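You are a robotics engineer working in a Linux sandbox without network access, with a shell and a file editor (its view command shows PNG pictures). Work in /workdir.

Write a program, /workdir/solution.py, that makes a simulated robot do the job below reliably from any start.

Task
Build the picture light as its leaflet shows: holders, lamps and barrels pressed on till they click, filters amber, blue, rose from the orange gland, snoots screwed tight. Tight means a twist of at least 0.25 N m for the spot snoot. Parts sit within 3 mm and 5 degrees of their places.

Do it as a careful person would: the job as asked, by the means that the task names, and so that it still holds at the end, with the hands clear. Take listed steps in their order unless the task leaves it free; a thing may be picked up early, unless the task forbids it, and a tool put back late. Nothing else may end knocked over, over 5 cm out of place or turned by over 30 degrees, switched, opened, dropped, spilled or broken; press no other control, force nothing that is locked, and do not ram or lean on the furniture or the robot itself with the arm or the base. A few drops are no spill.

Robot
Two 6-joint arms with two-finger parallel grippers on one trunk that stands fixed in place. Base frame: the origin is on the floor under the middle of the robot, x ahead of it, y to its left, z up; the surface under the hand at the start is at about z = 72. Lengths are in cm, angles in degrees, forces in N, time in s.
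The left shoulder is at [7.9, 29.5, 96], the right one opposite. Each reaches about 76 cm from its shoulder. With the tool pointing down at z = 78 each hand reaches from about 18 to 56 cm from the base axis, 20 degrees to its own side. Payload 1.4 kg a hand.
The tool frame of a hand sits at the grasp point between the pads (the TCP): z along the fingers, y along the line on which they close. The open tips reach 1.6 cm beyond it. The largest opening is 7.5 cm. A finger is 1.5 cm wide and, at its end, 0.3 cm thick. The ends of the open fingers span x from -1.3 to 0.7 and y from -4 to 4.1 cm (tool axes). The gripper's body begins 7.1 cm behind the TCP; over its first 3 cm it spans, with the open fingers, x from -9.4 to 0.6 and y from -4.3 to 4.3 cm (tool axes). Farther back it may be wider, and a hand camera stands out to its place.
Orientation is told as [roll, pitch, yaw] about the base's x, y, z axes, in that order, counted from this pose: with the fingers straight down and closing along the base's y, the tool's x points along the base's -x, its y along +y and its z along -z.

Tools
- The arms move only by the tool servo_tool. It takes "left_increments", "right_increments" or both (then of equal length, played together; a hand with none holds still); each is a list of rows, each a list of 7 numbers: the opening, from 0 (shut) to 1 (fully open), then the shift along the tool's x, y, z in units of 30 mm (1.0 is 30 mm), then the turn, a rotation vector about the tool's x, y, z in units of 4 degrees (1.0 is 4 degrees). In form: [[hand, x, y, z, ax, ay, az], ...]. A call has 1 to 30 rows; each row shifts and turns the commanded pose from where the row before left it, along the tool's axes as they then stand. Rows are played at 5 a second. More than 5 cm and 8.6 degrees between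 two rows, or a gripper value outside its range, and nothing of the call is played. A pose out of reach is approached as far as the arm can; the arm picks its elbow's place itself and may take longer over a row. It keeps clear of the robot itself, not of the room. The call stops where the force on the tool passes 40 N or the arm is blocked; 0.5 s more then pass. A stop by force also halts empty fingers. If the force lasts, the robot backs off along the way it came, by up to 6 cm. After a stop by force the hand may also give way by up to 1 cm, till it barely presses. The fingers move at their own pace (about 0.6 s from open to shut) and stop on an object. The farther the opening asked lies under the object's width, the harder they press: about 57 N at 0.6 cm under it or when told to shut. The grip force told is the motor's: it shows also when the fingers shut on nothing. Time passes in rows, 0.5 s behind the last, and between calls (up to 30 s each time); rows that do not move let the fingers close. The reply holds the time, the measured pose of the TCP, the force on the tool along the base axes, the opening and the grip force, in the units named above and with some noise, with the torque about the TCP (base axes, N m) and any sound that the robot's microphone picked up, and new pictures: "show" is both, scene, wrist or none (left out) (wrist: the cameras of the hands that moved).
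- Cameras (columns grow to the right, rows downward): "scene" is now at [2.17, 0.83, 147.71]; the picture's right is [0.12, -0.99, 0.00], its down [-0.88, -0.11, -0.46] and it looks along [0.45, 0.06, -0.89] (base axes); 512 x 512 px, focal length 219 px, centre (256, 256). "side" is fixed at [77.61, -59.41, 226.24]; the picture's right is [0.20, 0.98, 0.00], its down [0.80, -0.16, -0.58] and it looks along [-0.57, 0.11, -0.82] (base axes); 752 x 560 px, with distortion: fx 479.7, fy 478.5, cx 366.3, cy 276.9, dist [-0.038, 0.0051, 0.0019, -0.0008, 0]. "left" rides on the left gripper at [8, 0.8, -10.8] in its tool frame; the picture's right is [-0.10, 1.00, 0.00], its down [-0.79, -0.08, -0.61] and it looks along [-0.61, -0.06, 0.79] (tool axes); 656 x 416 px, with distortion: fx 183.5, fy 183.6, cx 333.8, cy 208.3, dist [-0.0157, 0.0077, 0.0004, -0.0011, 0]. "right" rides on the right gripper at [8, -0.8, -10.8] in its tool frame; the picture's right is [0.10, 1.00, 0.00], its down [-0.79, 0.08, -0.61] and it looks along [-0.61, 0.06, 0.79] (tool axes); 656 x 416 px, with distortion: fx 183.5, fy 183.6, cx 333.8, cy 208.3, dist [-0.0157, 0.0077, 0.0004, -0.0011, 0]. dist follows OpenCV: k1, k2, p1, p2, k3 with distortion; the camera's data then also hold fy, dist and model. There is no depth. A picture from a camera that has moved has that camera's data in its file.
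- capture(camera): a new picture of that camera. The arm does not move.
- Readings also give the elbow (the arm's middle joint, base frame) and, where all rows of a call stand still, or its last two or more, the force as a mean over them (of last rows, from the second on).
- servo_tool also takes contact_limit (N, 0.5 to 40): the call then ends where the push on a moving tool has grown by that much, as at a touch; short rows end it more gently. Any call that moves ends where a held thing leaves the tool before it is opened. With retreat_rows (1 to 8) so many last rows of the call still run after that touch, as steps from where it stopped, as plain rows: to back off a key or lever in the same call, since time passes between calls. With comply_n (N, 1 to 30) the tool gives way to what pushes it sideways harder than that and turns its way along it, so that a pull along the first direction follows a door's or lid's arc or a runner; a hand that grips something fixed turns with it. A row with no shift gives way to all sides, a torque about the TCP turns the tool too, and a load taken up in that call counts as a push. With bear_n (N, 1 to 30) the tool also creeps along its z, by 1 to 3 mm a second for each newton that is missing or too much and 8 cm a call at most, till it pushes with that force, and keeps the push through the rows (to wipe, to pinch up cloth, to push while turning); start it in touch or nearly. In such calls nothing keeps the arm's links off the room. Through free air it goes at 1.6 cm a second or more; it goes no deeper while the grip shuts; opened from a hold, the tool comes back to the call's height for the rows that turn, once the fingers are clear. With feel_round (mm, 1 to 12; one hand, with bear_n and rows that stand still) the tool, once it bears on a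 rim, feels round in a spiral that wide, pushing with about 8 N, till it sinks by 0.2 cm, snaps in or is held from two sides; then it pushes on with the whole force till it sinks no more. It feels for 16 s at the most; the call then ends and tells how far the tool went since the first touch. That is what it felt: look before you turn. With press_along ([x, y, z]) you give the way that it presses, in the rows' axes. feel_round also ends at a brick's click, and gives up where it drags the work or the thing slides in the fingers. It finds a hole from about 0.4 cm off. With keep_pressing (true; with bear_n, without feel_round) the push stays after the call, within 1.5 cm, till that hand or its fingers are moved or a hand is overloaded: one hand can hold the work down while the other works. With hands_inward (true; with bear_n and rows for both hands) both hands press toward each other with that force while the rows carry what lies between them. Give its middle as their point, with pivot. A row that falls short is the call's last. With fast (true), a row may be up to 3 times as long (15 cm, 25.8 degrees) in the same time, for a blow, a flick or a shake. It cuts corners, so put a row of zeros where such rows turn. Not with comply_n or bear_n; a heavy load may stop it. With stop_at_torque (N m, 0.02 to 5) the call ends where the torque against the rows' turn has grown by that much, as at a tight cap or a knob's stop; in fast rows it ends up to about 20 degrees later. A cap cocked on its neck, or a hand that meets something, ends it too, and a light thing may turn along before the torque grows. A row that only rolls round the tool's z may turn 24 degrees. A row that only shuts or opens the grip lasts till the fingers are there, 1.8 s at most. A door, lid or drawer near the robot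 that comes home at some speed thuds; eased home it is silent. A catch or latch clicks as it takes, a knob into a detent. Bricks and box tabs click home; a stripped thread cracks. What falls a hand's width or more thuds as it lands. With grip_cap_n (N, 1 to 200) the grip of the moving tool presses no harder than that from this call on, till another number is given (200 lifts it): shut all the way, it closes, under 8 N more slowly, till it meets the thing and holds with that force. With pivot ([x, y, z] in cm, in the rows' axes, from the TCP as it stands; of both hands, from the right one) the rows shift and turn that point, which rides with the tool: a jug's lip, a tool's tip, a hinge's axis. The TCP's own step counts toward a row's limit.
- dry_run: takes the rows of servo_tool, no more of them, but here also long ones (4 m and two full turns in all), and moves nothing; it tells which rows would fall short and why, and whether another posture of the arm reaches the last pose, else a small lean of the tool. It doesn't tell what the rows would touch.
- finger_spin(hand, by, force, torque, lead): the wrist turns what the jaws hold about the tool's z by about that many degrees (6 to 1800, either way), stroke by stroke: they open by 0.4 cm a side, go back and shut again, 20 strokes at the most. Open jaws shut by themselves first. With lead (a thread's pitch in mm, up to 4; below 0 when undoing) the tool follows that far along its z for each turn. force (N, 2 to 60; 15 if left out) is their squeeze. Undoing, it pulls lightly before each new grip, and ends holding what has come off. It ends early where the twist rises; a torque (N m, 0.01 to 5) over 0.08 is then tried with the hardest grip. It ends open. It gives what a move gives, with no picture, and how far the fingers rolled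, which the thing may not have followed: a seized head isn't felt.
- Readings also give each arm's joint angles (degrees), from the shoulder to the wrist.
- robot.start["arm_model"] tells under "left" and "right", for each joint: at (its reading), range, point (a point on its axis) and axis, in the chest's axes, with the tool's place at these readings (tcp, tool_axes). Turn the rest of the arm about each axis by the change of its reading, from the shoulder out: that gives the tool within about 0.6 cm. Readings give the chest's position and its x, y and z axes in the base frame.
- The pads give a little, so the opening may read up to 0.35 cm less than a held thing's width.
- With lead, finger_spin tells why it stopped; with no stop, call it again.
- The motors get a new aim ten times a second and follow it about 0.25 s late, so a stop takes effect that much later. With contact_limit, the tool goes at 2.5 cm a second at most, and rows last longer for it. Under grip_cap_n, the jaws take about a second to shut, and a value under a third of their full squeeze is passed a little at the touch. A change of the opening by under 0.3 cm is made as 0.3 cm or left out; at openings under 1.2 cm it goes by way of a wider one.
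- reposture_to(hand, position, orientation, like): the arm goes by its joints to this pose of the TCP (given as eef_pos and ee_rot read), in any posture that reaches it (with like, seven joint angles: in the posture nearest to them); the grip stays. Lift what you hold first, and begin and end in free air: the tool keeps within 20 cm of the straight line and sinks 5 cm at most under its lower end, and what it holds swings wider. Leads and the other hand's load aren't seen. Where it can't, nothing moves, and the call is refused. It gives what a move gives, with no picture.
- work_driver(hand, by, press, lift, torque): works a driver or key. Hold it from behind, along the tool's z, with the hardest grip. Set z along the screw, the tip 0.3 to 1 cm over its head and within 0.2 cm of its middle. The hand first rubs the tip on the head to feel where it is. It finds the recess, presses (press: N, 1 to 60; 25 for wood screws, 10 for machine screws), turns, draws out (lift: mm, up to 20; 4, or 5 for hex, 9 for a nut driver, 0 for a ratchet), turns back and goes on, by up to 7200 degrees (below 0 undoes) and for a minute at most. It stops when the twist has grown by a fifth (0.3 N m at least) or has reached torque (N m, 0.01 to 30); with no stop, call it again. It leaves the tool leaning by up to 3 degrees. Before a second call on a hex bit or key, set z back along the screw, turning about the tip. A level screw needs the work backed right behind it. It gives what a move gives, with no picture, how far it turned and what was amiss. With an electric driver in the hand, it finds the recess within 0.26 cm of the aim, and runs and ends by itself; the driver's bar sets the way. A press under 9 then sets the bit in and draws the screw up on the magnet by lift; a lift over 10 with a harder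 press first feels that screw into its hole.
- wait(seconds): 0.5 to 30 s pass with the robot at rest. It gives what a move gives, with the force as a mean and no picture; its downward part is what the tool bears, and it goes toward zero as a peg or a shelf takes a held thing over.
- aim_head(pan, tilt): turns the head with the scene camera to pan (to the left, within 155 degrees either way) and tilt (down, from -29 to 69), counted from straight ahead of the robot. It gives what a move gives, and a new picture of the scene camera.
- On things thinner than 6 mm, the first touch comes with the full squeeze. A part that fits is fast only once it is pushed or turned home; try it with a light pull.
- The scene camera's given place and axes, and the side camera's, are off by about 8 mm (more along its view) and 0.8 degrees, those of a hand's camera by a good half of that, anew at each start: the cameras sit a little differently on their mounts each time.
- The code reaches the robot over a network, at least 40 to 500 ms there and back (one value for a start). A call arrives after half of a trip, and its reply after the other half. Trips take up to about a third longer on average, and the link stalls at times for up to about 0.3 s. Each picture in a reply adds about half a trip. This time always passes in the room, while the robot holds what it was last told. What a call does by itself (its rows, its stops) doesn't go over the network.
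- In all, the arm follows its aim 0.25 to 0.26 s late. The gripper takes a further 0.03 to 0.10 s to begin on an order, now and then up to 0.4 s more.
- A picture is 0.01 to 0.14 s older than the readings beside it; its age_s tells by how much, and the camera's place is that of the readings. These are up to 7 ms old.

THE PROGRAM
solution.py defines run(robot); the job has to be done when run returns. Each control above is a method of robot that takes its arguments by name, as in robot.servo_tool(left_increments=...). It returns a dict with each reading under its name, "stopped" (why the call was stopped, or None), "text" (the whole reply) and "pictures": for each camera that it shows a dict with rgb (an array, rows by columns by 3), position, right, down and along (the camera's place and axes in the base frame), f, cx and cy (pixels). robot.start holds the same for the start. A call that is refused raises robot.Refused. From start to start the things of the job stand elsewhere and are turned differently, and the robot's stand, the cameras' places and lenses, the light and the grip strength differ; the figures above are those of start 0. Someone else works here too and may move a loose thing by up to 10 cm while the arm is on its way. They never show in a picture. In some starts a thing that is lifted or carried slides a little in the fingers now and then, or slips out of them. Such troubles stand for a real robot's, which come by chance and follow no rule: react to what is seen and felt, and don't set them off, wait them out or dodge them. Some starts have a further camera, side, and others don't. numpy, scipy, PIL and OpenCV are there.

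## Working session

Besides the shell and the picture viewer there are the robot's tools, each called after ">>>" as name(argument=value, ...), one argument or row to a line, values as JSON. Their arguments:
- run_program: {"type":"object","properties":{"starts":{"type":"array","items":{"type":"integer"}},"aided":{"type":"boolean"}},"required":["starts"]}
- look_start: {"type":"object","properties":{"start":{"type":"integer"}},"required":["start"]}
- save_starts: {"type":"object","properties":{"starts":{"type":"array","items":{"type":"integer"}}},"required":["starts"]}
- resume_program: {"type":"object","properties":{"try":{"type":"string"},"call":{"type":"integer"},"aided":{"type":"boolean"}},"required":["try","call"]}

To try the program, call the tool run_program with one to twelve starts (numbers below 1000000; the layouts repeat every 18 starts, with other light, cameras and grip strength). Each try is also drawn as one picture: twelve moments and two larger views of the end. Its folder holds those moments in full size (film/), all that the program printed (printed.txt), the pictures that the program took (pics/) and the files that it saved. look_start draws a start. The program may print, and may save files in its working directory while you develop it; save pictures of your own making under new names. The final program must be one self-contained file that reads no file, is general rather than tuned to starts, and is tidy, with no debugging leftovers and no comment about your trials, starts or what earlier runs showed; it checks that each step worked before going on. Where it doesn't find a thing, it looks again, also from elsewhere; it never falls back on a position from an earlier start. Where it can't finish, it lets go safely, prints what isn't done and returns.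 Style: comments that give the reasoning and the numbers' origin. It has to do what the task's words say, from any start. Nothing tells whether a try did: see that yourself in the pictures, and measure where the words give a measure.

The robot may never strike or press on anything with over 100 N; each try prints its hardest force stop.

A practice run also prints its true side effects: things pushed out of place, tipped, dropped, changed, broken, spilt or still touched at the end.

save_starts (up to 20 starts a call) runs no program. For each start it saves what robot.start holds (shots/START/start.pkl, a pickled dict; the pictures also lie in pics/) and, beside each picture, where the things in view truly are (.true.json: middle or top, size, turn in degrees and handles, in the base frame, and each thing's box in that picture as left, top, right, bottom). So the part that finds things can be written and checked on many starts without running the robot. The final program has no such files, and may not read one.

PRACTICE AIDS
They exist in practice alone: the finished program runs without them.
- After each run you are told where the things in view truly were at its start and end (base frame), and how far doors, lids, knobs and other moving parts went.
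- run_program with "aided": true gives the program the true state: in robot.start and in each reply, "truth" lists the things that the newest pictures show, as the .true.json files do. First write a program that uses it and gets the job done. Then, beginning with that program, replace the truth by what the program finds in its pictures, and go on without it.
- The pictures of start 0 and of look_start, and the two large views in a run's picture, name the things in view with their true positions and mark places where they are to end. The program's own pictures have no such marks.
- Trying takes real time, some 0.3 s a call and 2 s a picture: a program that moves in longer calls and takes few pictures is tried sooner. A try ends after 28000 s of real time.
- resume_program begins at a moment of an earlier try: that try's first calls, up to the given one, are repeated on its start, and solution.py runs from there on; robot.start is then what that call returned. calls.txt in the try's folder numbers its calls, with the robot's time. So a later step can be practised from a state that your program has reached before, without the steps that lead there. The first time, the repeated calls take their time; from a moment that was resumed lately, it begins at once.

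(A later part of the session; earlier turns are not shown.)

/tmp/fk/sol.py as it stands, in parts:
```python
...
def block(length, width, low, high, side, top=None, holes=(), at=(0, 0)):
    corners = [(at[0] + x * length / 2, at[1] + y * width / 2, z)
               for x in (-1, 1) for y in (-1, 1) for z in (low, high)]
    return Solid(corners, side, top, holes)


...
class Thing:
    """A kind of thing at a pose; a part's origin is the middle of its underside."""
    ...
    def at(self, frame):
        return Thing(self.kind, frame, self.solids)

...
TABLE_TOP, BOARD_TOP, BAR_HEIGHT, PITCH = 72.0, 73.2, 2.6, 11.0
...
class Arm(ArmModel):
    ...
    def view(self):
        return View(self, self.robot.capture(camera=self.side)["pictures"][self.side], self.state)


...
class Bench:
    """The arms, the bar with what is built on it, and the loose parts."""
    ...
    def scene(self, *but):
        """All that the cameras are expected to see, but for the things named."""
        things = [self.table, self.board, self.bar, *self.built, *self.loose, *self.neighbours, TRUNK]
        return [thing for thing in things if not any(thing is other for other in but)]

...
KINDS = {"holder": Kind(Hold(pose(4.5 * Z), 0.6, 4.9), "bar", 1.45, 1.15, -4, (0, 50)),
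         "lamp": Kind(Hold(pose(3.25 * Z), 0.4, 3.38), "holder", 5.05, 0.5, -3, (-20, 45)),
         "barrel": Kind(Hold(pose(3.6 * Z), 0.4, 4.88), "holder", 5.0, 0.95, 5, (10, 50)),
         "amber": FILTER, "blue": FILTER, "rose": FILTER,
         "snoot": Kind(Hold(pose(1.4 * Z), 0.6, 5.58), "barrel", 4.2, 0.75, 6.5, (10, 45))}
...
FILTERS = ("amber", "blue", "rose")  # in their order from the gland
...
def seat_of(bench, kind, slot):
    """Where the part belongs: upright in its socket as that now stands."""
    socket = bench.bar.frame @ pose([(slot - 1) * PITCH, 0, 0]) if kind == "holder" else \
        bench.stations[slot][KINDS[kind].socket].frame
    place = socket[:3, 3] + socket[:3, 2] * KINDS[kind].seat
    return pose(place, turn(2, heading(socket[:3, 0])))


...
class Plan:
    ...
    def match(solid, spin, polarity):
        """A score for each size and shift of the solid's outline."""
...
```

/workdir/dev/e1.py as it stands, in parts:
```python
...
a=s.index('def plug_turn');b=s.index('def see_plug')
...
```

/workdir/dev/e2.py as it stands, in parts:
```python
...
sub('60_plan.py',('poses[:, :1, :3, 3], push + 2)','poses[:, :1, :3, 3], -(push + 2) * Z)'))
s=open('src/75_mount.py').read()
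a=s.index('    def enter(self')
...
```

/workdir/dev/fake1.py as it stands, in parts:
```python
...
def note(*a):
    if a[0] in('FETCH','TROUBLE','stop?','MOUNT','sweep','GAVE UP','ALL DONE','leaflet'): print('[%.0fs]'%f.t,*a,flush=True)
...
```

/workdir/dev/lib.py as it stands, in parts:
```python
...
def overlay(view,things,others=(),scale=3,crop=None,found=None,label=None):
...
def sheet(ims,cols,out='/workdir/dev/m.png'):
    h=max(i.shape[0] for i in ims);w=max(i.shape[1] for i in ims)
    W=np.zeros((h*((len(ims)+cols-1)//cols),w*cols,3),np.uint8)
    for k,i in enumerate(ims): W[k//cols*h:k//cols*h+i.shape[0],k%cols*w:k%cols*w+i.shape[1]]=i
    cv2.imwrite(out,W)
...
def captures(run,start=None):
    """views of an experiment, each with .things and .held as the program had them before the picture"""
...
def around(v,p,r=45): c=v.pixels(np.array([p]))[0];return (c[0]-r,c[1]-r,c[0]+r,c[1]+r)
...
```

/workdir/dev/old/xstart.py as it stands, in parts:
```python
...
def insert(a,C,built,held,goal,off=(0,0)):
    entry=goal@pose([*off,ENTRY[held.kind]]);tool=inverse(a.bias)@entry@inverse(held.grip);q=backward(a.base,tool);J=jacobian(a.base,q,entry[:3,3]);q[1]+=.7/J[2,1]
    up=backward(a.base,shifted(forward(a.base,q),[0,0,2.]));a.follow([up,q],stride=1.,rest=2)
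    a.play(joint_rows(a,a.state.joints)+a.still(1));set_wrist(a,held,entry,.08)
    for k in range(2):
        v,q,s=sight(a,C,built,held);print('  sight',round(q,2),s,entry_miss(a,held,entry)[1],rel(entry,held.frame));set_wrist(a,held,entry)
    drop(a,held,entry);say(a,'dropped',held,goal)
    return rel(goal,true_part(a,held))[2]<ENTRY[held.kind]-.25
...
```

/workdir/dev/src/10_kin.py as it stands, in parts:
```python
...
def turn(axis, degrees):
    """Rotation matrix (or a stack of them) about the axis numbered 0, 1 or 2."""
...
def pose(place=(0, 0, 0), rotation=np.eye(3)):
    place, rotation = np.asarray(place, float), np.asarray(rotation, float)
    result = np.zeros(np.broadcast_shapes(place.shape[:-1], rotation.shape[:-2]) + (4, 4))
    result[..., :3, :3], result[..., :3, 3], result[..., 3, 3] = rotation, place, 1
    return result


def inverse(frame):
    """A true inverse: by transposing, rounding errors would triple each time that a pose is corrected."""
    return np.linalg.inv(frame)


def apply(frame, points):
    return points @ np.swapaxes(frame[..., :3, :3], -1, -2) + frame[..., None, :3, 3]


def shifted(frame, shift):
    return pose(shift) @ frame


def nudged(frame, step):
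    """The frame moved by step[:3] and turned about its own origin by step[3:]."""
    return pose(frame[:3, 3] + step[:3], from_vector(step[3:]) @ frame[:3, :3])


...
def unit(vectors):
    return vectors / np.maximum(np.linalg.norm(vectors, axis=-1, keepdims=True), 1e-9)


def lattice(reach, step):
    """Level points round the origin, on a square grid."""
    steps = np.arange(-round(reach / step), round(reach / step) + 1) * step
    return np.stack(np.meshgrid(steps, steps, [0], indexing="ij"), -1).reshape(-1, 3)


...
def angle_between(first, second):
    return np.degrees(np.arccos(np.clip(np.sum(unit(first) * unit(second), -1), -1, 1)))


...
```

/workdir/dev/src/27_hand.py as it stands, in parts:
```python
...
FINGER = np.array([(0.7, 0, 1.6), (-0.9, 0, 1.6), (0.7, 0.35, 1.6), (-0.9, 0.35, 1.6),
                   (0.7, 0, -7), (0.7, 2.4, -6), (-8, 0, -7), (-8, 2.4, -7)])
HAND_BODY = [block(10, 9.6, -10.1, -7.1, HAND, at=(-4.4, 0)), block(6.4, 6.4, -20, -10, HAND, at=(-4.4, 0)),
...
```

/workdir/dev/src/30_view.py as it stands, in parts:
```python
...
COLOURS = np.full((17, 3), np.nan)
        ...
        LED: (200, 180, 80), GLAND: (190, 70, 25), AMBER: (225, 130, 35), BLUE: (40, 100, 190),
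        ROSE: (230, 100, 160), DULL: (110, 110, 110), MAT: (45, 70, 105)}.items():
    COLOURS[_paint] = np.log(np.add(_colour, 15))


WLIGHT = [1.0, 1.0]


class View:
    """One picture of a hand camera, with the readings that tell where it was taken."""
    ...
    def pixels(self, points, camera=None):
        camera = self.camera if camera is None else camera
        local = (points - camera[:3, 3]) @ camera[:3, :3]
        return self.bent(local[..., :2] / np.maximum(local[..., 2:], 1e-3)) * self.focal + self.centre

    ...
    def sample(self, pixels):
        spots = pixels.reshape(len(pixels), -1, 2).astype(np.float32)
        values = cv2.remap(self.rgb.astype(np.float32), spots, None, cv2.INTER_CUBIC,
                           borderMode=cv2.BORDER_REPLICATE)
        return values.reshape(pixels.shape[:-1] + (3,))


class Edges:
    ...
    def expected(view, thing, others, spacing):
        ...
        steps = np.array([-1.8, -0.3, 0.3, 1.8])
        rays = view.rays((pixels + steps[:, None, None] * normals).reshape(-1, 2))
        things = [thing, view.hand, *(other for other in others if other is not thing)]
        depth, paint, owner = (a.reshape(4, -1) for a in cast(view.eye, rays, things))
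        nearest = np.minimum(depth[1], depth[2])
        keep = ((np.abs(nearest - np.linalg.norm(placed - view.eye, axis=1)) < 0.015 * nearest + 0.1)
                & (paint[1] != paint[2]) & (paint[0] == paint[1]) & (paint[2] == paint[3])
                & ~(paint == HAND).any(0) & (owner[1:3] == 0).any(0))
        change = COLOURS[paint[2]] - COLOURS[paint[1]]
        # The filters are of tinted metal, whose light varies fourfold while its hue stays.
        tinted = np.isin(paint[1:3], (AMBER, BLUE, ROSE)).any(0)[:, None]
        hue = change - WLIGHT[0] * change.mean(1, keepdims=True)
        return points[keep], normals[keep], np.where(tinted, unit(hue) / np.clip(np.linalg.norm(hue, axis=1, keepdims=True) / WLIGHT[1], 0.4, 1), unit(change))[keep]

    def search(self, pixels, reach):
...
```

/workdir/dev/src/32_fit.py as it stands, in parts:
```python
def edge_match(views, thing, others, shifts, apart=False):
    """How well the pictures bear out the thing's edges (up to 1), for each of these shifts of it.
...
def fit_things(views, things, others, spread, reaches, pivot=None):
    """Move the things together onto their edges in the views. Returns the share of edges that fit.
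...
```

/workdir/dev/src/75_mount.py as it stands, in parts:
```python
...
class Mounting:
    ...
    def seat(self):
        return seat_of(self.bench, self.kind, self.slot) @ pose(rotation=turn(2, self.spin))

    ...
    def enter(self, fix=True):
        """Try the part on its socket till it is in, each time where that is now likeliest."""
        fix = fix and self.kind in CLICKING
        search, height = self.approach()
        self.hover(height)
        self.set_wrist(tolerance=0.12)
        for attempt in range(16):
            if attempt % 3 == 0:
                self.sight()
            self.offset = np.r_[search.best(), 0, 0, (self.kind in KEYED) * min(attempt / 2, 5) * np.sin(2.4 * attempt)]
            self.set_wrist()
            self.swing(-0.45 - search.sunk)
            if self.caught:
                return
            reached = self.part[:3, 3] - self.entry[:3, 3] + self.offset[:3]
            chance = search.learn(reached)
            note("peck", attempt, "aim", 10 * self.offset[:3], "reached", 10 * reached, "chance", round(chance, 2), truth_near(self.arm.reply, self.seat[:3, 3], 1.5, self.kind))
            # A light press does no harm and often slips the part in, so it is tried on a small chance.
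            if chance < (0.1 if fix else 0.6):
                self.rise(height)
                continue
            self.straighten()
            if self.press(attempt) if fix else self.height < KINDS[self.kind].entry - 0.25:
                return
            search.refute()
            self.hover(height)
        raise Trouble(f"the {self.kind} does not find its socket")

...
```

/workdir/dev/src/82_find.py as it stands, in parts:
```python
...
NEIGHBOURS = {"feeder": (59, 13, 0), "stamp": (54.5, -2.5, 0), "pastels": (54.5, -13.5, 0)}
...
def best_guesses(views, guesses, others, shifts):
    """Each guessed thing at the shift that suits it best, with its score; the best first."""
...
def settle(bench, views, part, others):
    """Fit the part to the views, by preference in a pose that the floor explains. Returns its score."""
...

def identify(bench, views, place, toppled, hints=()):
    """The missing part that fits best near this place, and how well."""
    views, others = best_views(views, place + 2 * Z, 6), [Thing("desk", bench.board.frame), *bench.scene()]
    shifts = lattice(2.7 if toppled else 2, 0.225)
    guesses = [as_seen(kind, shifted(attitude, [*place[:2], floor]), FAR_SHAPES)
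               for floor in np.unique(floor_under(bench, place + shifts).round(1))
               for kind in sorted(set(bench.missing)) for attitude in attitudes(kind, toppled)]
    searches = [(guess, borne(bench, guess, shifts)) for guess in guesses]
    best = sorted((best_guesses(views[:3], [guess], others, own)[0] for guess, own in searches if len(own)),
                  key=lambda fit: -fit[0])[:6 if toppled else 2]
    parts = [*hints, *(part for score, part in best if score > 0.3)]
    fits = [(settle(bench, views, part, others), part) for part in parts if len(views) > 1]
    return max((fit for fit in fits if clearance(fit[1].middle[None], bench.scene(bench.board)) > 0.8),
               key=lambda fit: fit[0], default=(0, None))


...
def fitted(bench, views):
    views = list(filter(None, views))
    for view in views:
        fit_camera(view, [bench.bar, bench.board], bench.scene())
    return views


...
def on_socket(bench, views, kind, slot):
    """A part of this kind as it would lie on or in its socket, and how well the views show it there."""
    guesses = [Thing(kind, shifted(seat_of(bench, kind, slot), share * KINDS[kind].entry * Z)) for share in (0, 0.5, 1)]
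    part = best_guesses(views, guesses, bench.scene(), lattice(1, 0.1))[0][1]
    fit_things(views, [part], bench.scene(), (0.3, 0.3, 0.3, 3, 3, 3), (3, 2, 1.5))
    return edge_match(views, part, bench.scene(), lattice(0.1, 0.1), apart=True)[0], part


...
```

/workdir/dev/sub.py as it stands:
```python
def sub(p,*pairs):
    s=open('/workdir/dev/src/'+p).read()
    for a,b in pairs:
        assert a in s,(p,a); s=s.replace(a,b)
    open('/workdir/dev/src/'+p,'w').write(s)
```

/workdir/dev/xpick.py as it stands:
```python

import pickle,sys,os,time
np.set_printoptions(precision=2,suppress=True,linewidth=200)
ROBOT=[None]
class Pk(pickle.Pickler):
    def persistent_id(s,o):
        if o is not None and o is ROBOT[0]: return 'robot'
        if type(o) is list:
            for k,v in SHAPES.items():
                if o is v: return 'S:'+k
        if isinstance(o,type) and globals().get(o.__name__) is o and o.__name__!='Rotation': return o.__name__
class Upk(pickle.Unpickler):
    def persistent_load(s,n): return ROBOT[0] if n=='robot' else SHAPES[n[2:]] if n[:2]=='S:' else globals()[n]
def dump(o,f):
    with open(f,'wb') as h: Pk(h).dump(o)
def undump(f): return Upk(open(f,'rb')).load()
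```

```bash
cd /workdir; python3 - <<'E'
import sys;sys.path.insert(0,'dev')
from sub import sub
sub('30_view.py',('''        change = COLOURS[paint[2]] - COLOURS[paint[1]]
        # The filters are of tinted metal, whose light varies fourfold while its hue stays.
        tinted = np.isin(paint[1:3], (AMBER, BLUE, ROSE)).any(0)[:, None]
        hue = change - WLIGHT[0] * change.mean(1, keepdims=True)
        return points[keep], normals[keep], np.where(tinted, unit(hue) / np.clip(np.linalg.norm(hue, axis=1, keepdims=True) / WLIGHT[1], 0.4, 1), unit(change))[keep]
''','''        return points[keep], normals[keep], CONTRASTS[paint[1], paint[2]][keep]
'''),('WLIGHT = [1.0, 1.0]\n\n\nclass View:','''def contrasts():
    """For each pair of paints, the weights of the colours' changes that tell an edge from one to the other."""
    changes = COLOURS - COLOURS[:, None]
    # The filters are of tinted metal: their light varies fourfold, so they go by their hue. That changes
    # less at an edge, but the wood's grain and the shadows hardly disturb it.
    hues = changes - 0.85 * changes.mean(-1, keepdims=True)
    hues = unit(hues) * np.clip(1.2 / (np.linalg.norm(hues, axis=-1, keepdims=True) + 1e-9), 1, 2.5)
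    tinted = np.isin(np.arange(len(COLOURS)), TINTS)
    return np.where((tinted | tinted[:, None])[..., None], hues, unit(changes))


CONTRASTS = contrasts()


class View:'''),('ROSE: (230, 100, 160)','ROSE: (180, 75, 120)'),('    COLOURS[_paint] = np.log(np.add(_colour, 15))\n','    COLOURS[_paint] = np.log(np.add(_colour, 15))\nTINTS = [AMBER, BLUE, ROSE]\n'))
sub('27_hand.py',('(0.7, 0, -7), (0.7, 2.4, -6), (-8, 0, -7), (-8, 2.4, -7)])','(0.7, 0, -7), (0.7, 2.4, -6), (-9.3, 0, -5.8), (-9.3, 2.4, -5.8)])'))
sub('75_mount.py',('self.height < KINDS[self.kind].entry - 0.25:','self.height < KINDS[self.kind].entry - search.sunk + 0.17:'))
sub('82_find.py',('''    guesses = [Thing(kind, shifted(seat_of(bench, kind, slot), share * KINDS[kind].entry * Z)) for share in (0, 0.5, 1)]
    part = best_guesses(views, guesses, bench.scene(), lattice(1, 0.1))[0][1]
    fit_things(views, [part], bench.scene(), (0.3, 0.3, 0.3, 3, 3, 3), (3, 2, 1.5))
    return edge_match(views, part, bench.scene(), lattice(0.1, 0.1), apart=True)[0], part
''','''    seat, entry, fits = seat_of(bench, kind, slot), KINDS[kind].entry, []
    upright = [[0, 0, share * entry, 0, 0, 0] for share in (0, 0.5, 1)]
    on_rim = [np.r_[0, 0, 0.7 * entry, 13 * axis] for axis in turn(2, np.arange(0, 360, 45)) @ X]
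    for steps in (upright, on_rim):
        part = best_guesses(views, [Thing(kind, nudged(seat, np.array(step))) for step in steps], bench.scene(), lattice(1, 0.1))[0][1]
        fit_things(views, [part], bench.scene(), (0.3, 0.3, 0.3, 3, 3, 3), (3, 2, 1.5))
        fits.append((edge_match(views, part, bench.scene(), lattice(0.1, 0.1), apart=True)[0], part))
    note("socket fits", [(round(score, 2), round(angle_between(part.frame[:3, 2], Z), 1), round(part.frame[2, 3] - seat[2, 3], 2)) for score, part in fits])
    return fits[int(fits[1][0] > fits[0][0] + 0.03)]
'''),('''    fits = [(settle(bench, views, part, others), part) for part in parts if len(views) > 1]
''','''    fits = [(settle(bench, views, part, others) * right_hue(views, part), part) for part in parts if len(views) > 1]
'''),('''def identify(''','''def right_hue(views, part):
    """Whether a filter shows its own hue rather than another's; their edges may be mistaken."""
    if part.kind not in FILTERS:
        return True
    points = part.middle + 0.7 * (apply(part.frame, part.corners) - part.middle)
    tones = np.log(np.concatenate([view.sample(view.pixels(points)) for view in views]).clip(0) + 15)
    return FILTERS[(np.median(tones, 0) - COLOURS[TINTS]).std(1).argmin()] == part.kind


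def identify('''))
E
cat dev/fake1.py | head -60; cat dev/xdo.py
```

```text
"""kinematic stand-in from a 'found' checkpoint, with seeing stubbed out: catches crashes and dead ends of the planner"""
import pickle,sys,os,time,numpy as np
os.makedirs('/tmp/fk',exist_ok=True);os.chdir('/tmp/fk')
exec(compile(open('/tmp/fk/sol.py').read(),'solution.py','exec'))
np.set_printoptions(precision=1,suppress=True)
run_=sys.argv[1];log=pickle.load(open(f'/workdir/runs/{run_}/log.pkl','rb'))
class Fake:
    class Refused(Exception):pass
    def __init__(s):
        s.start=log[0]['rep'];s.T={k:read_pose(s.start,k) for k in('left','right')};s.t=0;s.w={'left':7.5,'right':7.5};s.txt=''
    def rep(s):
        r=dict(s.start);r['text']=s.txt;s.txt='';r['stopped']=None;r['time_s']=s.t;NOW[0]=s.t
        for k,T in s.T.items():
            r[k+'_eef_pos']=T[:3,3].tolist();r[k+'_ee_rot']=Rotation.from_matrix(T[:3,:3]@FINGERS_DOWN).as_euler('xyz',degrees=True).tolist();r[k+'_width']=s.w[k];r[k+'_grip_force']=50*(s.w[k]<6 and getattr(s,'shut',0))
        return r
    def servo_tool(s,**kw):
        for a in B.arms:
            k=a.side
            for r in np.array(kw.get(k+'_increments',[])):
                assert 0<=r[0]<=1 and np.linalg.norm(r[1:4])*3<=5 and np.linalg.norm(r[4:])*4<=8.6,r
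                s.T[k]=s.T[k]@pose(r[1:4]*3,from_vector(r[4:]*4));s.t+=.2;s.w[k]=max(r[0]*7.5,WID[0]);s.shut=r[0]==0
        s.t+=.8
        return s.rep()
    def __getattr__(s,n):
        if n=='shut' or n.startswith('__'): raise AttributeError
        return lambda **kw:s.rep()
WID=[0];f=ROBOT[0]=Fake();_,B,order=undump(f'/workdir/runs/{run_}/found.ck');BENCH[0]=B
FRICTION[:]=1e-3;SPRINGS*=1000
for a in B.arms: a.robot=f;a.aim=None;a.read(f.start);a.aim=a.state.read;a.friction=FRICTION.copy();a.lags=FRICTION.copy()
_,C,V=(lambda G:(exec(open('/workdir/dev/lib.py').read(),G),G['loadcal']('/workdir/runs/'+run_,('cal','survey','close')))[1])({'__name__':'x'})
W=[]
for v in V:
    w=View.__new__(View);w.__dict__.update(v.__dict__);w.arm=B.arms[v.arm.side=='right'];w.place(v.camera);w.tag=v.entry['tag'];W.append(w)
B.around=[*surroundings(B.board),*(find_leaflet(B,[v for v in W if v.tag!='close'],p) for p in LEAFLETS)]
if B.missing: find_parts_=find_parts;views_of=lambda *a,**k:[];find_parts(B,fitted(B,W[-60:]));print('missing',B.missing)
_note=note
def note(*a):
    if a[0] in('FETCH','TROUBLE','stop?','MOUNT','sweep','GAVE UP','ALL DONE','leaflet'): print('[%.0fs]'%f.t,*a,flush=True)
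look_round=lambda *a,**k:None;recognise=lambda *a:True;after_step=lambda s:None
_take=take
def take(b,a,p,h,*r): WID[0]=h.width;_take(b,a,p,h,*r)
def _sight(s): s.sightline=unit(s.part[:3,3]-(s.arm.tool@s.arm.mount)[:3,3])
Mounting.sight=_sight;_press=Mounting.press
def _p(s,n): f.txt='snap';return _press(s,n)
Mounting.press=_p;Search.learn=lambda s,r:1;plug_turn=lambda v,l:(1,np.random.default_rng(int(f.t)).uniform(0,180))
Stage.inspect=lambda s,slot,*a:[B.look_at(B.arms[0],B.stations[slot][s.kind].middle,17,25,0)]
Screwing.twist=property(lambda s:1. if s.snoot.turned>900 else 0);_st=Screwing.stroke;Screwing.stroke=lambda s:_st(s) or s.snoot.turned>900
Arm.view=lambda s:View(s,f.start['pictures'][s.side],s.state)
t0=time.time();job(f,B,order,int(sys.argv[2]));print('cpu',round(time.time()-t0))
def fetch1(B,kind,slot):
    G=holds(kind);best=[]
    for p in B.loose:
        if p.kind==kind and p.frame[2,2]>.99:
            pl=Plan(B,p,slot,G);c=pl.picks();best.append((c.min(),len(best),pl,*np.unravel_index(c.argmin(),c.shape)))
    c,_,pl,k,g=min(best);arm=B.arms[k];p=pl.part;note('FETCH',kind,arm.side,p.frame[:3,3],'cost',round(c,1),'lean',lean_of(G[g]))
    arm.opening=pick_opening(kind);B.travel(arm,backward(arm.base,shifted(p.frame@inverse(G[g]),APPROACH*Z)))
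    v=look_round(B,arm);f=p.frame.copy();q=fit_things([v],[p],B.scene(),LYING[:5]+(LYING[5] if kind in KEYED else .01,),(8,6,4,3,2,1.5));note('seen',round(q,2),p.frame[:3,3]-f[:3,3],to_vector(p.frame[:3,:3]@f[:3,:3].T))
    take(B,arm,p,G[g])
    if kind=='lamp': see_plug(B,arm)
    c,t=seat_costs(B,arm,kind,slot,p.grip[None]);note('seat cost',c,t)
    return Mounting(B,arm,slot,t[0])
def done(B,M):
    p=M.arm.held;p.frame=M.seat;B.stations[M.slot][p.kind]=p;let_go(M.arm);r=M.arm.robot.capture(camera=M.arm.side);note('TRUTH',truth_near(r,p.frame[:3,3]))
def tr(arm,c):
    r=arm.reply;o=''
    for t in r.get('truth',[]):
        if t['name']=='ceiling bar' or (NAMES.get(t['name']) in('snoot','barrel','holder') and np.hypot(*(np.array(t['centre'][:2])-c[:2]))<2): o+=' %s%.1f y%.0f'%(t['name'][-3:],t['centre'][2],t['yaw'])
    return o
def about(c,deg,tool): return pose(c)@pose(rotation=turn(2,deg))@pose(-c)@tool
def twist(arm,c):
    s=arm.state;return s.torque[2]+np.cross(arm.tool[:3,3]-c,s.force)[2]/100
def truth_all(B):
    T={}
    for e in LOG:
        for t in e['rep'].get('truth',[]): T[(t['name'],tuple(np.round(np.array(t['centre'])/1.5)))]=t
    T=list(T.values());b=[t for t in T if t['name']=='ceiling bar'][-1]
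    M=B.bar.frame@pose(rotation=turn(2,180*(b['yaw']>0)))@inverse(pose([*b['centre'][:2],BOARD_TOP],turn(2,b['yaw']))@pose([.9,0,0]))
    return [(NAMES[t['name']],apply(M,np.array([t['centre']]))[0],t.get('tilt') or 0,t['yaw']) for t in T if t['name'] in NAMES]
def compare(B):
    T=truth_all(B);o=[]
    for p in B.loose:
        k,c,t,y=min(T,key=lambda t:np.linalg.norm(t[1]-p.middle));e=np.linalg.norm(c-p.middle);dt=angle_between(p.frame[:3,2],Z)-t
        if k!=p.kind or e>.4 or abs(dt)>2 or t>5: o.append('%s%s t%d e%.1f dt%.0f'%('' if k==p.kind else 'WRONG ',p.kind,t,e,dt))
    note('RESULT',' | '.join(o),'MISSING',B.missing)
LIMIT=2700
def after_step(stage):
    if NOW[0]>LIMIT: raise RuntimeError('dev time limit')
    B=stage.bench;n=sum(p.fast for p in B.built)
    if not any(a.held for a in B.arms) and n!=getattr(B,'nck',0):
        B.nck=n;checkpoint('n%d'%n,B.order)
def job(robot,B,order,upto=7):
    if order is None: order=prepare(B)
    B.order=order
    if RESUME:
        for a in B.arms: a.forget_aim()
    if not B.built: clear_behind(B)
    for st in stages_for(B,order)[:upto]:
        if not st.carry_out(): note('GAVE UP',st.kind);empty_hands(st);return
    for a in B.arms: B.clear_away(a)
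    note('ALL DONE')
Bench.last_place=None;Arm.clicks=0
Arm.task=None;Arm.failed=[]
Bench.bar_lost=False
def _ga(s,n):
    if n=='friction': s.friction=FRICTION.copy();return s.friction
    raise AttributeError(n)
Arm.__getattr__=_ga
Bench.order=None
```

```bash
cd /workdir; cat > dev/insp.py <<'E'
from lib import *
import re,sys
def bench_of(v):
    B=Bench.__new__(Bench);T=v.things;B.board=[t for t in T if t.kind=='board'][0];B.bar=[t for t in T if t.kind=='bar'][0]
    B.table=Thing("table", pose(), [block(90, 200, 64, TABLE_TOP, TABLE, at=(50, 0))]);B.stations=[{},{},{}];B.neighbours=[t for t in T if t.kind in NEIGHBOURS]
    for t in v.built: B.stations[int(round((inverse(B.bar.frame)@t.frame)[0,3]/PITCH))+1][t.kind]=t
    B.loose=[t for t in T if t.kind in KINDS and t not in v.built];B.arms=[];return B
if __name__=='__main__':
  out=[]
  def note(*a):
    if a[0]=='socket fits': out.append(str([tuple(map(float,x)) for x in a[1]]))
  on_socket.__globals__['note']=note
  for run in sys.argv[1:]:
    V=captures(run)
    for l in open('/workdir/runs/'+run+'/out.txt'):
        m=re.match(r'\[(\d+) \d+s\] INSPECT (\w+)',l)
        if not m: continue
        c,kind=int(m[1]),m[2];W=[v for v in V if v.i<=c][-3:];B=bench_of(W[0])
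        W=fitted(B,W);slot=min((s for s in range(3) if kind in B.stations[s]),key=lambda s:np.linalg.norm(W[1].pixels(B.stations[s][kind].middle)-[330,140]))
        st=B.stations[slot];st.pop(kind)
        fit_things(W, list(st.values()), B.scene(), (0.12, 0.12, 0.04, 1.5, 1.5, 1.5), (4, 3, 2, 1.5), st["holder"].frame @ pose(0.6 * Z))
        score,part=on_socket(B,W,kind,slot);off = inverse(st["barrel"].frame @ pose(KINDS[kind].seat * Z)) @ part.frame
        print(run[-2:],kind,round(score,2),off[:3,3].round(2),angle_between(off[:3,2],Z).round(1),out[-1],right_hue(W,part),re.findall(r'(?:filter|snoot)\[.*?, ([\d.]+)\] y\S+ (t\d+)',l))
E
cd dev; (OMP_NUM_THREADS=1 python3 insp.py 043_start7{2,3,4,5} > /tmp/a.txt &  OMP_NUM_THREADS=1 python3 insp.py 043_start{76,77,79,83} > /tmp/b.txt; wait); cat /tmp/a.txt /tmp/b.txt
```

```text
72 amber 0.83 [-0.05  0.    0.05] 1.0 [(0.83, 0.7, 0.05), (0.79, 6.6, 0.25)] True [('84.8', 't1')]
72 blue 0.83 [0.06 0.02 0.01] 2.3 [(0.83, 1.9, 0.01), (0.76, 8.8, 0.27)] True [('84.7', 't1')]
72 rose 0.83 [-0.03 -0.03  0.04] 0.8 [(0.83, 0.8, 0.04), (0.81, 5.4, 0.1)] True [('84.7', 't1')]
72 snoot 0.83 [0.02 0.01 0.26] 1.1 [(0.83, 0.7, 0.26), (0.84, 0.9, 0.26)] True [('85.9', 't1')]
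72 snoot 0.84 [0.04 0.05 0.23] 1.0 [(0.84, 0.2, 0.23), (0.84, 4.1, 0.21)] True [('85.9', 't1')]
72 snoot 0.84 [-0.05  0.06  0.23] 2.4 [(0.84, 0.3, 0.23), (0.82, 5.4, 0.26)] True [('85.9', 't1')]
73 amber 0.81 [-0.03  0.01  0.02] 1.3 [(0.81, 0.7, 0.02), (0.81, 1.3, 0.02)] True [('84.7', 't0')]
73 blue 0.83 [-0.1   0.04  0.02] 2.6 [(0.83, 2.4, 0.02), (0.76, 10.0, 0.27)] True [('84.7', 't1')]
73 rose 0.76 [0.05 0.38 0.34] 7.1 [(0.76, 7.8, 0.34), (0.78, 14.6, 0.4)] True [('85.1', 't13')]
74 amber 0.82 [-0.04 -0.02  0.05] 1.4 [(0.82, 1.0, 0.05), (0.8, 4.2, 0.13)] True [('84.7', 't0')]
74 blue 0.81 [ 0.01 -0.    0.05] 0.8 [(0.81, 0.4, 0.05), (0.72, 8.1, 0.31)] True [('84.7', 't0')]
74 rose 0.69 [-0.01  0.24  0.06] 2.1 [(0.69, 0.8, 0.07), (0.71, 11.9, 0.47)] True [('85.1', 't12')]
75 amber 0.79 [-0.09 -0.04  0.06] 1.8 [(0.79, 1.8, 0.06), (0.76, 11.3, 0.22)] True [('84.7', 't0')]
75 blue 0.82 [ 0.1  -0.02  0.01] 2.8 [(0.82, 1.4, 0.01), (0.74, 7.2, 0.29)] True [('84.7', 't1')]
75 rose 0.75 [ 0.18 -0.45  0.49] 17.8 [(0.66, 6.5, 0.27), (0.75, 17.3, 0.49)] True [('85.1', 't17')]
76 amber 0.79 [-0.06 -0.09  0.09] 2.1 [(0.79, 1.3, 0.09), (0.79, 9.9, 0.29)] True []
76 blue 0.82 [-0.13  0.1  -0.07] 2.9 [(0.82, 1.4, -0.06), (0.75, 10.0, 0.19)] True []
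76 rose 0.82 [-0.1  -0.05  0.01] 1.6 [(0.82, 0.4, 0.02), (0.76, 9.3, 0.2)] True [('84.7', 't1')]
76 snoot 0.81 [-0.26 -0.1   0.32] 3.7 [(0.81, 5.0, 0.32), (0.79, 11.6, 0.41)] True [('86.1', 't10')]
76 snoot 0.82 [-0.14  0.12  0.19] 2.1 [(0.82, 1.2, 0.19), (0.7, 11.2, 0.25)] True []
76 snoot 0.84 [0.04 0.15 0.1 ] 1.6 [(0.84, 0.8, 0.1), (0.59, 8.7, 0.34)] True [('85.9', 't1')]
77 amber 0.83 [-0.03 -0.02  0.05] 1.5 [(0.83, 1.3, 0.05), (0.78, 8.5, 0.3)] True [('84.7', 't1')]
77 blue 0.84 [ 0.11 -0.03  0.04] 0.7 [(0.84, 0.7, 0.04), (0.75, 8.7, 0.32)] True [('84.8', 't1')]
77 rose 0.83 [ 0.02 -0.03  0.04] 0.6 [(0.83, 0.5, 0.03), (0.82, 1.3, 0.04)] True [('84.7', 't1')]
77 snoot 0.85 [ 0.02 -0.02  0.26] 1.9 [(0.85, 1.6, 0.26), (0.78, 6.4, 0.32)] True [('86.0', 't1')]
77 snoot 0.84 [0.04 0.06 0.24] 1.2 [(0.84, 0.7, 0.24), (0.85, 1.0, 0.24)] True [('85.9', 't0')]
77 snoot 0.8 [ 0.04 -0.05  0.25] 0.1 [(0.8, 3.7, 0.25), (0.79, 4.9, 0.25)] True [('86.0', 't4')]
79 amber 0.81 [-0.1  -0.04  0.03] 0.8 [(0.81, 0.9, 0.03), (0.78, 5.1, 0.08)] True []
79 blue 0.84 [-0.08  0.01  0.03] 0.2 [(0.84, 0.8, 0.03), (0.75, 10.6, 0.22)] True []
79 rose 0.79 [-0.01 -0.04  0.02] 0.9 [(0.79, 0.8, 0.02), (0.79, 1.6, 0.03)] True []
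79 snoot 0.85 [-0.04 -0.    0.26] 0.3 [(0.85, 2.0, 0.26), (0.86, 4.2, 0.19)] True []
79 snoot 0.83 [-0.02  0.05  0.19] 0.6 [(0.83, 0.7, 0.2), (0.83, 1.3, 0.2)] True []
79 snoot 0.81 [0.09 0.05 0.16] 4.7 [(0.76, 1.1, 0.16), (0.81, 3.3, 0.16)] True []
83 amber 0.85 [-0.08 -0.05  0.02] 1.9 [(0.85, 1.8, 0.02), (0.85, 3.9, 0.03)] True [('84.7', 't1')]
83 blue 0.84 [-0.03 -0.08  0.05] 0.9 [(0.84, 1.3, 0.05), (0.84, 1.1, 0.06)] True [('84.8', 't2')]
83 rose 0.82 [ 0.06 -0.02  0.03] 0.7 [(0.82, 0.7, 0.03), (0.79, 4.4, 0.11)] True [('84.7', 't1')]
83 snoot 0.86 [0.01 0.01 0.24] 0.2 [(0.86, 0.5, 0.24), (0.86, 2.2, 0.21)] True [('85.9', 't1')]
83 snoot 0.77 [-0.1  -0.22  0.08] 0.6 [(0.77, 1.0, 0.08), (0.75, 1.4, 0.36)] True [('86.0', 't1')]
83 snoot 0.75 [ 0.02 -0.15  0.03] 1.0 [(0.75, 1.0, 0.02), (0.73, 10.9, 0.27)] True [('86.0', 't1')]
```

```bash
cd /workdir; cat > dev/insp2.py <<'E'
from lib import *
from insp import bench_of
import re,sys
ims=[]
for run,kind in (('043_start74','rose'),('043_start73','rose'),('043_start76','amber'),('043_start76','blue')):
    V=captures(run)
    for l in open('/workdir/runs/'+run+'/out.txt'):
        m=re.match(r'\[(\d+) \d+s\] INSPECT '+kind,l)
        if not m: continue
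        c=int(m[1]);W=[v for v in V if v.i<=c][-3:];B=bench_of(W[0])
        W=fitted(B,W);slot=[s for s in range(3) if kind in B.stations[s]][0]
        st=B.stations[slot];st.pop(kind)
        fit_things(W, list(st.values()), B.scene(), (0.12, 0.12, 0.04, 1.5, 1.5, 1.5), (4, 3, 2, 1.5), st["holder"].frame @ pose(0.6 * Z))
        part=Thing(kind,st["barrel"].frame @ pose(KINDS[kind].seat * Z))
        for v in W: ims.append(overlay(v,[part,st['barrel']],B.scene(),scale=3,crop=around(v,part.middle,48)))
        print([ (v.eye-part.middle).round(0) for v in W])
sheet(ims,6)
E
cd dev; OMP_NUM_THREADS=1 python3 insp2.py
```

```text
[array([-7.,  8., 15.]), array([-16.,  -6.,   8.]), array([  0., -11.,  15.])]
[array([-2., 10., 14.]), array([-16.,   3.,   7.]), array([-5., -9., 14.])]
[array([-0., 10., 13.]), array([-15.,   5.,   7.]), array([-6., -8., 13.])]
[array([ 2., 10., 13.]), array([-14.,   8.,   7.]), array([-7., -6., 13.])]
```

View /workdir/dev/m.png

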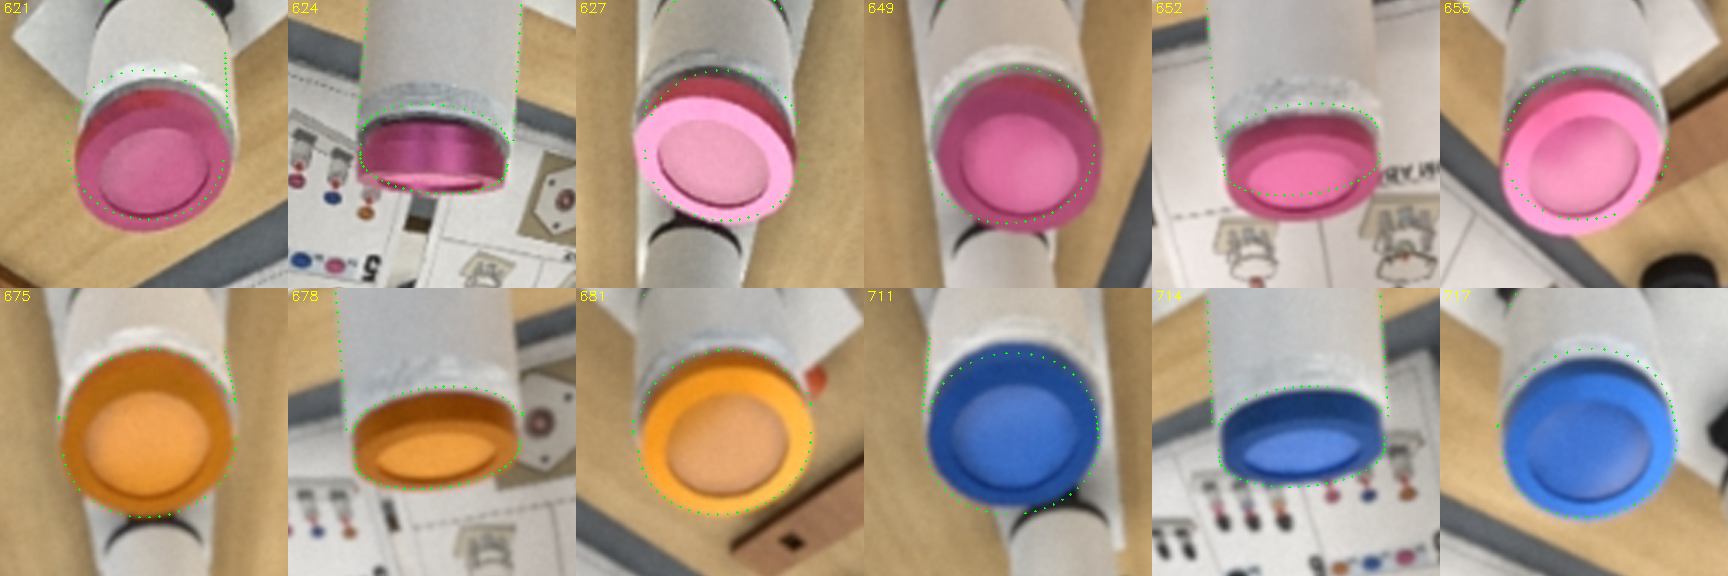

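```bash
cd /workdir; python3 - <<'E'
import sys;sys.path.insert(0,'dev')
from sub import sub
sub('82_find.py',('''    for steps in (upright, on_rim):
        part = best_guesses(views, [Thing(kind, nudged(seat, np.array(step))) for step in steps], bench.scene(), lattice(1, 0.1))[0][1]
        fit_things(views, [part], bench.scene(), (0.3, 0.3, 0.3, 3, 3, 3), (3, 2, 1.5))
        fits.append((edge_match(views, part, bench.scene(), lattice(0.1, 0.1), apart=True)[0], part))
    note("socket fits", [(round(score, 2), round(angle_between(part.frame[:3, 2], Z), 1), round(part.frame[2, 3] - seat[2, 3], 2)) for score, part in fits])
    return fits[int(fits[1][0] > fits[0][0] + 0.03)]
''','''    for steps in (upright, on_rim):
        part = best_guesses(views, [Thing(kind, nudged(seat, np.array(step))) for step in steps], bench.scene(), lattice(1, 0.1))[0][1]
        fit_things(views, [part], bench.scene(), (0.3, 0.3, 0.3, 0.6, 0.6, 3), (3, 2, 1.5))
        # The tilt shows in the outline's shape, so each picture may shift the part a little.
        sharp = [fit_things([view], [part.at(part.frame)], bench.scene(), (0.1,) * 6, (3, 2, 1.5)) for view in views]
        fits.append((np.mean(sharp), part))
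    note("socket fits", [(round(score, 2), round(angle_between(part.frame[:3, 2], Z), 1), round(part.frame[2, 3] - seat[2, 3], 2)) for score, part in fits])
    part = max(fits, key=lambda fit: fit[0])[1]
    return edge_match(views, part, bench.scene(), lattice(0.1, 0.1), apart=True)[0], part
'''))
E
cd dev; (OMP_NUM_THREADS=1 python3 insp.py 043_start7{2,3,4,5} > /tmp/a.txt &  OMP_NUM_THREADS=1 python3 insp.py 043_start{76,77,79,83} > /tmp/b.txt; wait); cat /tmp/a.txt /tmp/b.txt
```

```text
72 amber 0.84 [-0.06  0.01  0.05] 0.9 [(1.0, 0.3, 0.05), (0.56, 12.6, 0.15)] True [('84.8', 't1')]
72 blue 0.83 [ 0.07  0.03 -0.  ] 1.3 [(0.99, 0.9, -0.0), (0.55, 12.7, 0.3)] True [('84.7', 't1')]
72 rose 0.83 [-0.02 -0.03  0.05] 0.7 [(0.99, 0.4, 0.05), (0.52, 12.7, 0.33)] True [('84.7', 't1')]
72 snoot 0.83 [0.03 0.   0.26] 1.0 [(0.86, 0.3, 0.26), (0.5, 12.8, 0.26)] True [('85.9', 't1')]
72 snoot 0.84 [0.04 0.05 0.23] 0.9 [(0.9, 0.1, 0.23), (0.53, 12.6, 0.24)] True [('85.9', 't1')]
72 snoot 0.84 [-0.06  0.06  0.23] 2.2 [(0.93, 0.2, 0.23), (0.54, 13.0, 0.34)] True [('85.9', 't1')]
73 amber 0.8 [-0.03  0.01  0.03] 1.1 [(0.99, 0.4, 0.03), (0.53, 12.7, 0.12)] True [('84.7', 't0')]
73 blue 0.82 [-0.1   0.08 -0.03] 0.7 [(0.95, 0.5, -0.03), (0.53, 12.8, 0.18)] True [('84.7', 't1')]
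73 rose 0.78 [0.06 0.46 0.39] 12.5 [(0.6, 0.3, 0.31), (0.95, 13.2, 0.4)] True [('85.1', 't13')]
74 amber 0.82 [-0.03 -0.02  0.05] 1.0 [(1.0, 0.6, 0.05), (0.68, 12.8, 0.23)] True [('84.7', 't0')]
74 blue 0.81 [0.01 0.   0.05] 0.5 [(1.0, 0.2, 0.05), (0.5, 12.8, 0.33)] True [('84.7', 't0')]
74 rose 0.71 [0.13 0.1  0.46] 14.0 [(0.67, 0.1, 0.07), (0.91, 12.5, 0.47)] True [('85.1', 't12')]
75 amber 0.77 [-0.12  0.02 -0.02] 0.9 [(1.0, 0.2, -0.02), (0.54, 13.0, 0.15)] True [('84.7', 't0')]
75 blue 0.82 [ 0.12 -0.01 -0.  ] 2.2 [(1.0, 0.9, -0.0), (0.54, 12.7, 0.27)] True [('84.7', 't1')]
75 rose 0.71 [ 0.21 -0.41  0.38] 14.2 [(0.36, 0.1, 0.37), (0.69, 13.5, 0.38)] True [('85.1', 't17')]
76 amber 0.79 [-0.06 -0.07  0.09] 1.3 [(0.97, 0.5, 0.09), (0.51, 12.5, 0.29)] True []
76 blue 0.8 [-0.13  0.12 -0.08] 2.4 [(0.96, 0.5, -0.07), (0.55, 12.5, 0.2)] True []
76 rose 0.82 [-0.11 -0.04  0.02] 1.4 [(1.0, 0.2, 0.02), (0.54, 12.8, 0.18)] True [('84.7', 't1')]
76 snoot 0.79 [-0.09 -0.01  0.43] 12.2 [(0.69, 0.5, 0.29), (0.84, 12.6, 0.43)] True [('86.1', 't10')]
76 snoot 0.82 [-0.13  0.13  0.18] 1.8 [(0.9, 0.8, 0.19), (0.54, 12.8, 0.27)] True []
76 snoot 0.83 [0.05 0.15 0.08] 1.2 [(0.86, 0.4, 0.08), (0.52, 12.7, 0.24)] True [('85.9', 't1')]
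77 amber 0.83 [-0.03 -0.01  0.05] 1.1 [(1.0, 0.8, 0.05), (0.55, 12.9, 0.14)] True [('84.7', 't1')]
77 blue 0.84 [ 0.11 -0.03  0.04] 0.8 [(1.0, 0.5, 0.04), (0.53, 12.8, 0.32)] True [('84.8', 't1')]
77 rose 0.83 [ 0.03 -0.03  0.03] 0.8 [(0.98, 0.3, 0.03), (0.49, 12.7, 0.37)] True [('84.7', 't1')]
77 snoot 0.85 [-0.03 -0.04  0.26] 1.3 [(0.95, 0.7, 0.26), (0.52, 12.8, 0.33)] True [('86.0', 't1')]
77 snoot 0.84 [0.04 0.06 0.24] 0.9 [(0.89, 0.4, 0.24), (0.56, 12.5, 0.26)] True [('85.9', 't0')]
77 snoot 0.83 [ 0.05 -0.09  0.24] 1.7 [(0.94, 1.9, 0.23), (0.7, 12.2, 0.32)] True [('86.0', 't4')]
79 amber 0.81 [-0.1  -0.04  0.03] 0.6 [(1.0, 0.4, 0.04), (0.63, 12.8, 0.17)] True []
79 blue 0.84 [-0.07 -0.    0.04] 0.2 [(0.98, 0.5, 0.04), (0.51, 12.8, 0.27)] True []
79 rose 0.78 [-0.   -0.03  0.02] 0.7 [(0.94, 0.5, 0.02), (0.51, 12.7, 0.16)] True []
79 snoot 0.86 [-0.03 -0.04  0.26] 0.8 [(0.91, 0.9, 0.26), (0.54, 12.8, 0.28)] True []
79 snoot 0.83 [-0.03  0.04  0.2 ] 0.6 [(0.93, 0.4, 0.2), (0.55, 12.7, 0.21)] True []
79 snoot 0.76 [0.04 0.07 0.17] 1.9 [(0.87, 0.3, 0.17), (0.49, 12.6, 0.23)] True []
83 amber 0.85 [-0.06 -0.05  0.03] 0.5 [(1.0, 0.3, 0.03), (0.6, 12.6, 0.14)] True [('84.7', 't1')]
83 blue 0.84 [-0.02 -0.09  0.05] 0.9 [(1.0, 0.7, 0.05), (0.54, 12.6, 0.17)] True [('84.8', 't2')]
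83 rose 0.82 [ 0.07 -0.02  0.03] 0.7 [(0.97, 0.3, 0.03), (0.55, 12.8, 0.27)] True [('84.7', 't1')]
83 snoot 0.87 [0.01 0.01 0.24] 0.4 [(0.92, 0.3, 0.24), (0.5, 12.8, 0.24)] True [('85.9', 't1')]
83 snoot 0.77 [-0.1  -0.24  0.07] 0.4 [(0.91, 0.5, 0.07), (0.42, 12.6, 0.57)] True [('86.0', 't1')]
83 snoot 0.76 [ 0.05 -0.15  0.  ] 1.5 [(0.81, 0.6, -0.0), (0.49, 12.9, 0.26)] True [('86.0', 't1')]
```

```bash
cd /workdir; awk '/\[531 /,/\[770 /' runs/043_start79/out.txt | cut -c1-150 | grep -v "] bar\|] round\|] stack" | head -48
```

```text
[531 938s] INSPECT amber 0.76 [-0.11 -0.04  0.04] 0.7 3 
[531 938s] CHECKPOINT n10 call 531
[531 938s] FETCH blue [ 61.79 -10.46  73.83] tilt 0 slot 1 right cost 1.9 lean 35.0 width 4.6
[537 948s] seen 1 0.58 [ 0.07 -0.05  0.  ] [ 0.02 -0.02  0.  ]
[538 952s] reach [-0.16 -0.04 -0.05] step [ 0.    1.71  0.   -1.51 -0.   -0.  ] lag [-0.36  1.41  0.09 -1.05 -0.48 -0.58] lean [-0.14  0.25 -0.09]
[539 954s] width 4.54
[541 956s] held blue [1.15 1.05] lean 35.0 moved [-0.13 -0.    0.11]
[541 956s] MOUNT blue 1 cost 1.0 spin 100
[545 959s] held blue [1.14 1.07] lean 35.2 moved [-0.01 -0.   -0.01]
[545 959s] hover 0.56 sunk 0.4121431476289672 in-area mm2 0.64 [-0.12 -0.12 -0.  ]
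[548 964s] held blue [1.13 1.06] lean 35.1 moved [ 0.01 -0.01  0.02]
[550 968s] peck 0 aim [-1.2 -1.2 -0. ] reached [ 0.23  0.32 -3.52] chance 0.13 
[557 980s] peck 1 aim [-0.8  -0.8  -0.25] reached [ 0.13  0.46 -4.16] chance 0.23 
[562 988s] peck 2 aim [-0.8  -0.8  -0.41] reached [-0.05 -1.13  1.2 ] chance 0.06 
[565 992s] held blue [1.09 0.95] lean 35.0 moved [0.   0.02 0.01]
[567 995s] peck 3 aim [-0.8  -0.4   0.21] reached [ 0.12  0.42 -3.55] chance 0.33 
[571 1002s] peck 4 aim [-0.8  -0.4   0.06] reached [ 0.02  0.51 -3.76] chance 0.31 
[575 1009s] peck 5 aim [-0.8 -0.4 -0.1] reached [-0.51  0.78 -3.71] chance 0.17 
[578 1013s] held blue [1.12 1.05] lean 35.0 moved [-0.01 -0.02 -0.01]
[582 1020s] peck 6 aim [-0.8  -0.4  -0.25] reached [ 0.06  0.64 -3.01] chance 0.11 
[587 1028s] peck 7 aim [-0.8 -0.4 -0.2] reached [ 0.22  0.19 -2.22] chance 0.06 
[594 1040s] peck 8 aim [-0.8  -0.4   0.03] reached [ 0.44  0.66 -3.68] chance 0.04 
[597 1043s] held blue [0.87 0.99] lean 33.6 moved [ 0.   -0.02  0.06]
[602 1052s] peck 9 aim [-0.8  -0.4  -0.09] reached [-0.05  0.37 -4.29] chance 0.29 
[609 1063s] peck 10 aim [-0.8  -0.4  -0.14] reached [-2.16 -0.85  0.86] chance 0.09 
[613 1070s] peck 11 aim [-0.8  -0.4   0.11] reached [-0.98  0.4   0.02] chance 0.26 
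[616 1074s] held blue [1.   1.03] lean 35.8 moved [ 0.01  0.02 -0.07]
[617 1076s] peck 12 aim [-0.4 -0.4  0.1] reached [-0.57  1.23 -1.63] chance 0.01 
[622 1084s] peck 13 aim [-0.4   0.    0.31] reached [-0.3   0.64 -3.23] chance 0.28 
[625 1090s] peck 14 aim [-0.4  -0.4   0.23] reached [-0.32  1.08 -1.85] chance 0.01 
[628 1093s] held blue [1.11 1.05] lean 35.6 moved [ 0.   -0.    0.01]
[629 1095s] peck 15 aim [-0.4   0.    0.45] reached [-0.63  0.41 -1.72] chance 0.39 
[631 1099s] TROUBLE the blue does not find its socket
[632 1104s] MOUNT blue 1 cost 2.7 spin 70
[636 1106s] held blue [1.15 1.08] lean 35.9 moved [-0.01  0.01 -0.02]
[636 1106s] hover 0.57 sunk 0.40946545906422216 in-area mm2 0.16 [-0.12 -0.04  0.  ]
[639 1112s] held blue [1.12 1.07] lean 35.9 moved [0. 0. 0.]
[644 1120s] peck 0 aim [-1.2 -0.4  0. ] reached [-1.19 -0.02  0.7 ] chance 0.06 
[649 1128s] peck 1 aim [-0.4  -0.4   0.33] reached [-0.28 -0.15 -0.32] chance 0.07 
[652 1134s] peck 2 aim [0.4  0.   0.08] reached [ 0.1  -0.54 -0.37] chance 0.06 
[655 1137s] held blue [0.89 0.98] lean 37.8 moved [ 0.04 -0.01 -0.01]
[660 1146s] peck 3 aim [ 0.8  0.  -0.1] reached [1.36 2.22 2.35] chance 0.0 
[667 1158s] peck 4 aim [-2.  -0.8  0.8] reached [-1.14  0.75  0.22] chance 0.01 
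[671 1164s] peck 5 aim [0.8  0.   0.52] reached [-0.18 -0.16 -2.97] chance 0.22 
[674 1168s] held blue [0.99 0.94] lean 37.7 moved [-0.01  0.   -0.02]
[675 1170s] peck 6 aim [0.   0.   0.79] reached [-0.04 -0.7  -1.28] chance 0.05 
[682 1182s] peck 7 aim [-2.   -0.8   1.11] reached [-1.06 -0.09 -1.89] chance 0.16 
[687 1190s] peck 8 aim [-2.  -0.8  1.7] reached [-2.29 -1.2   2.78] chance 0.15 
```

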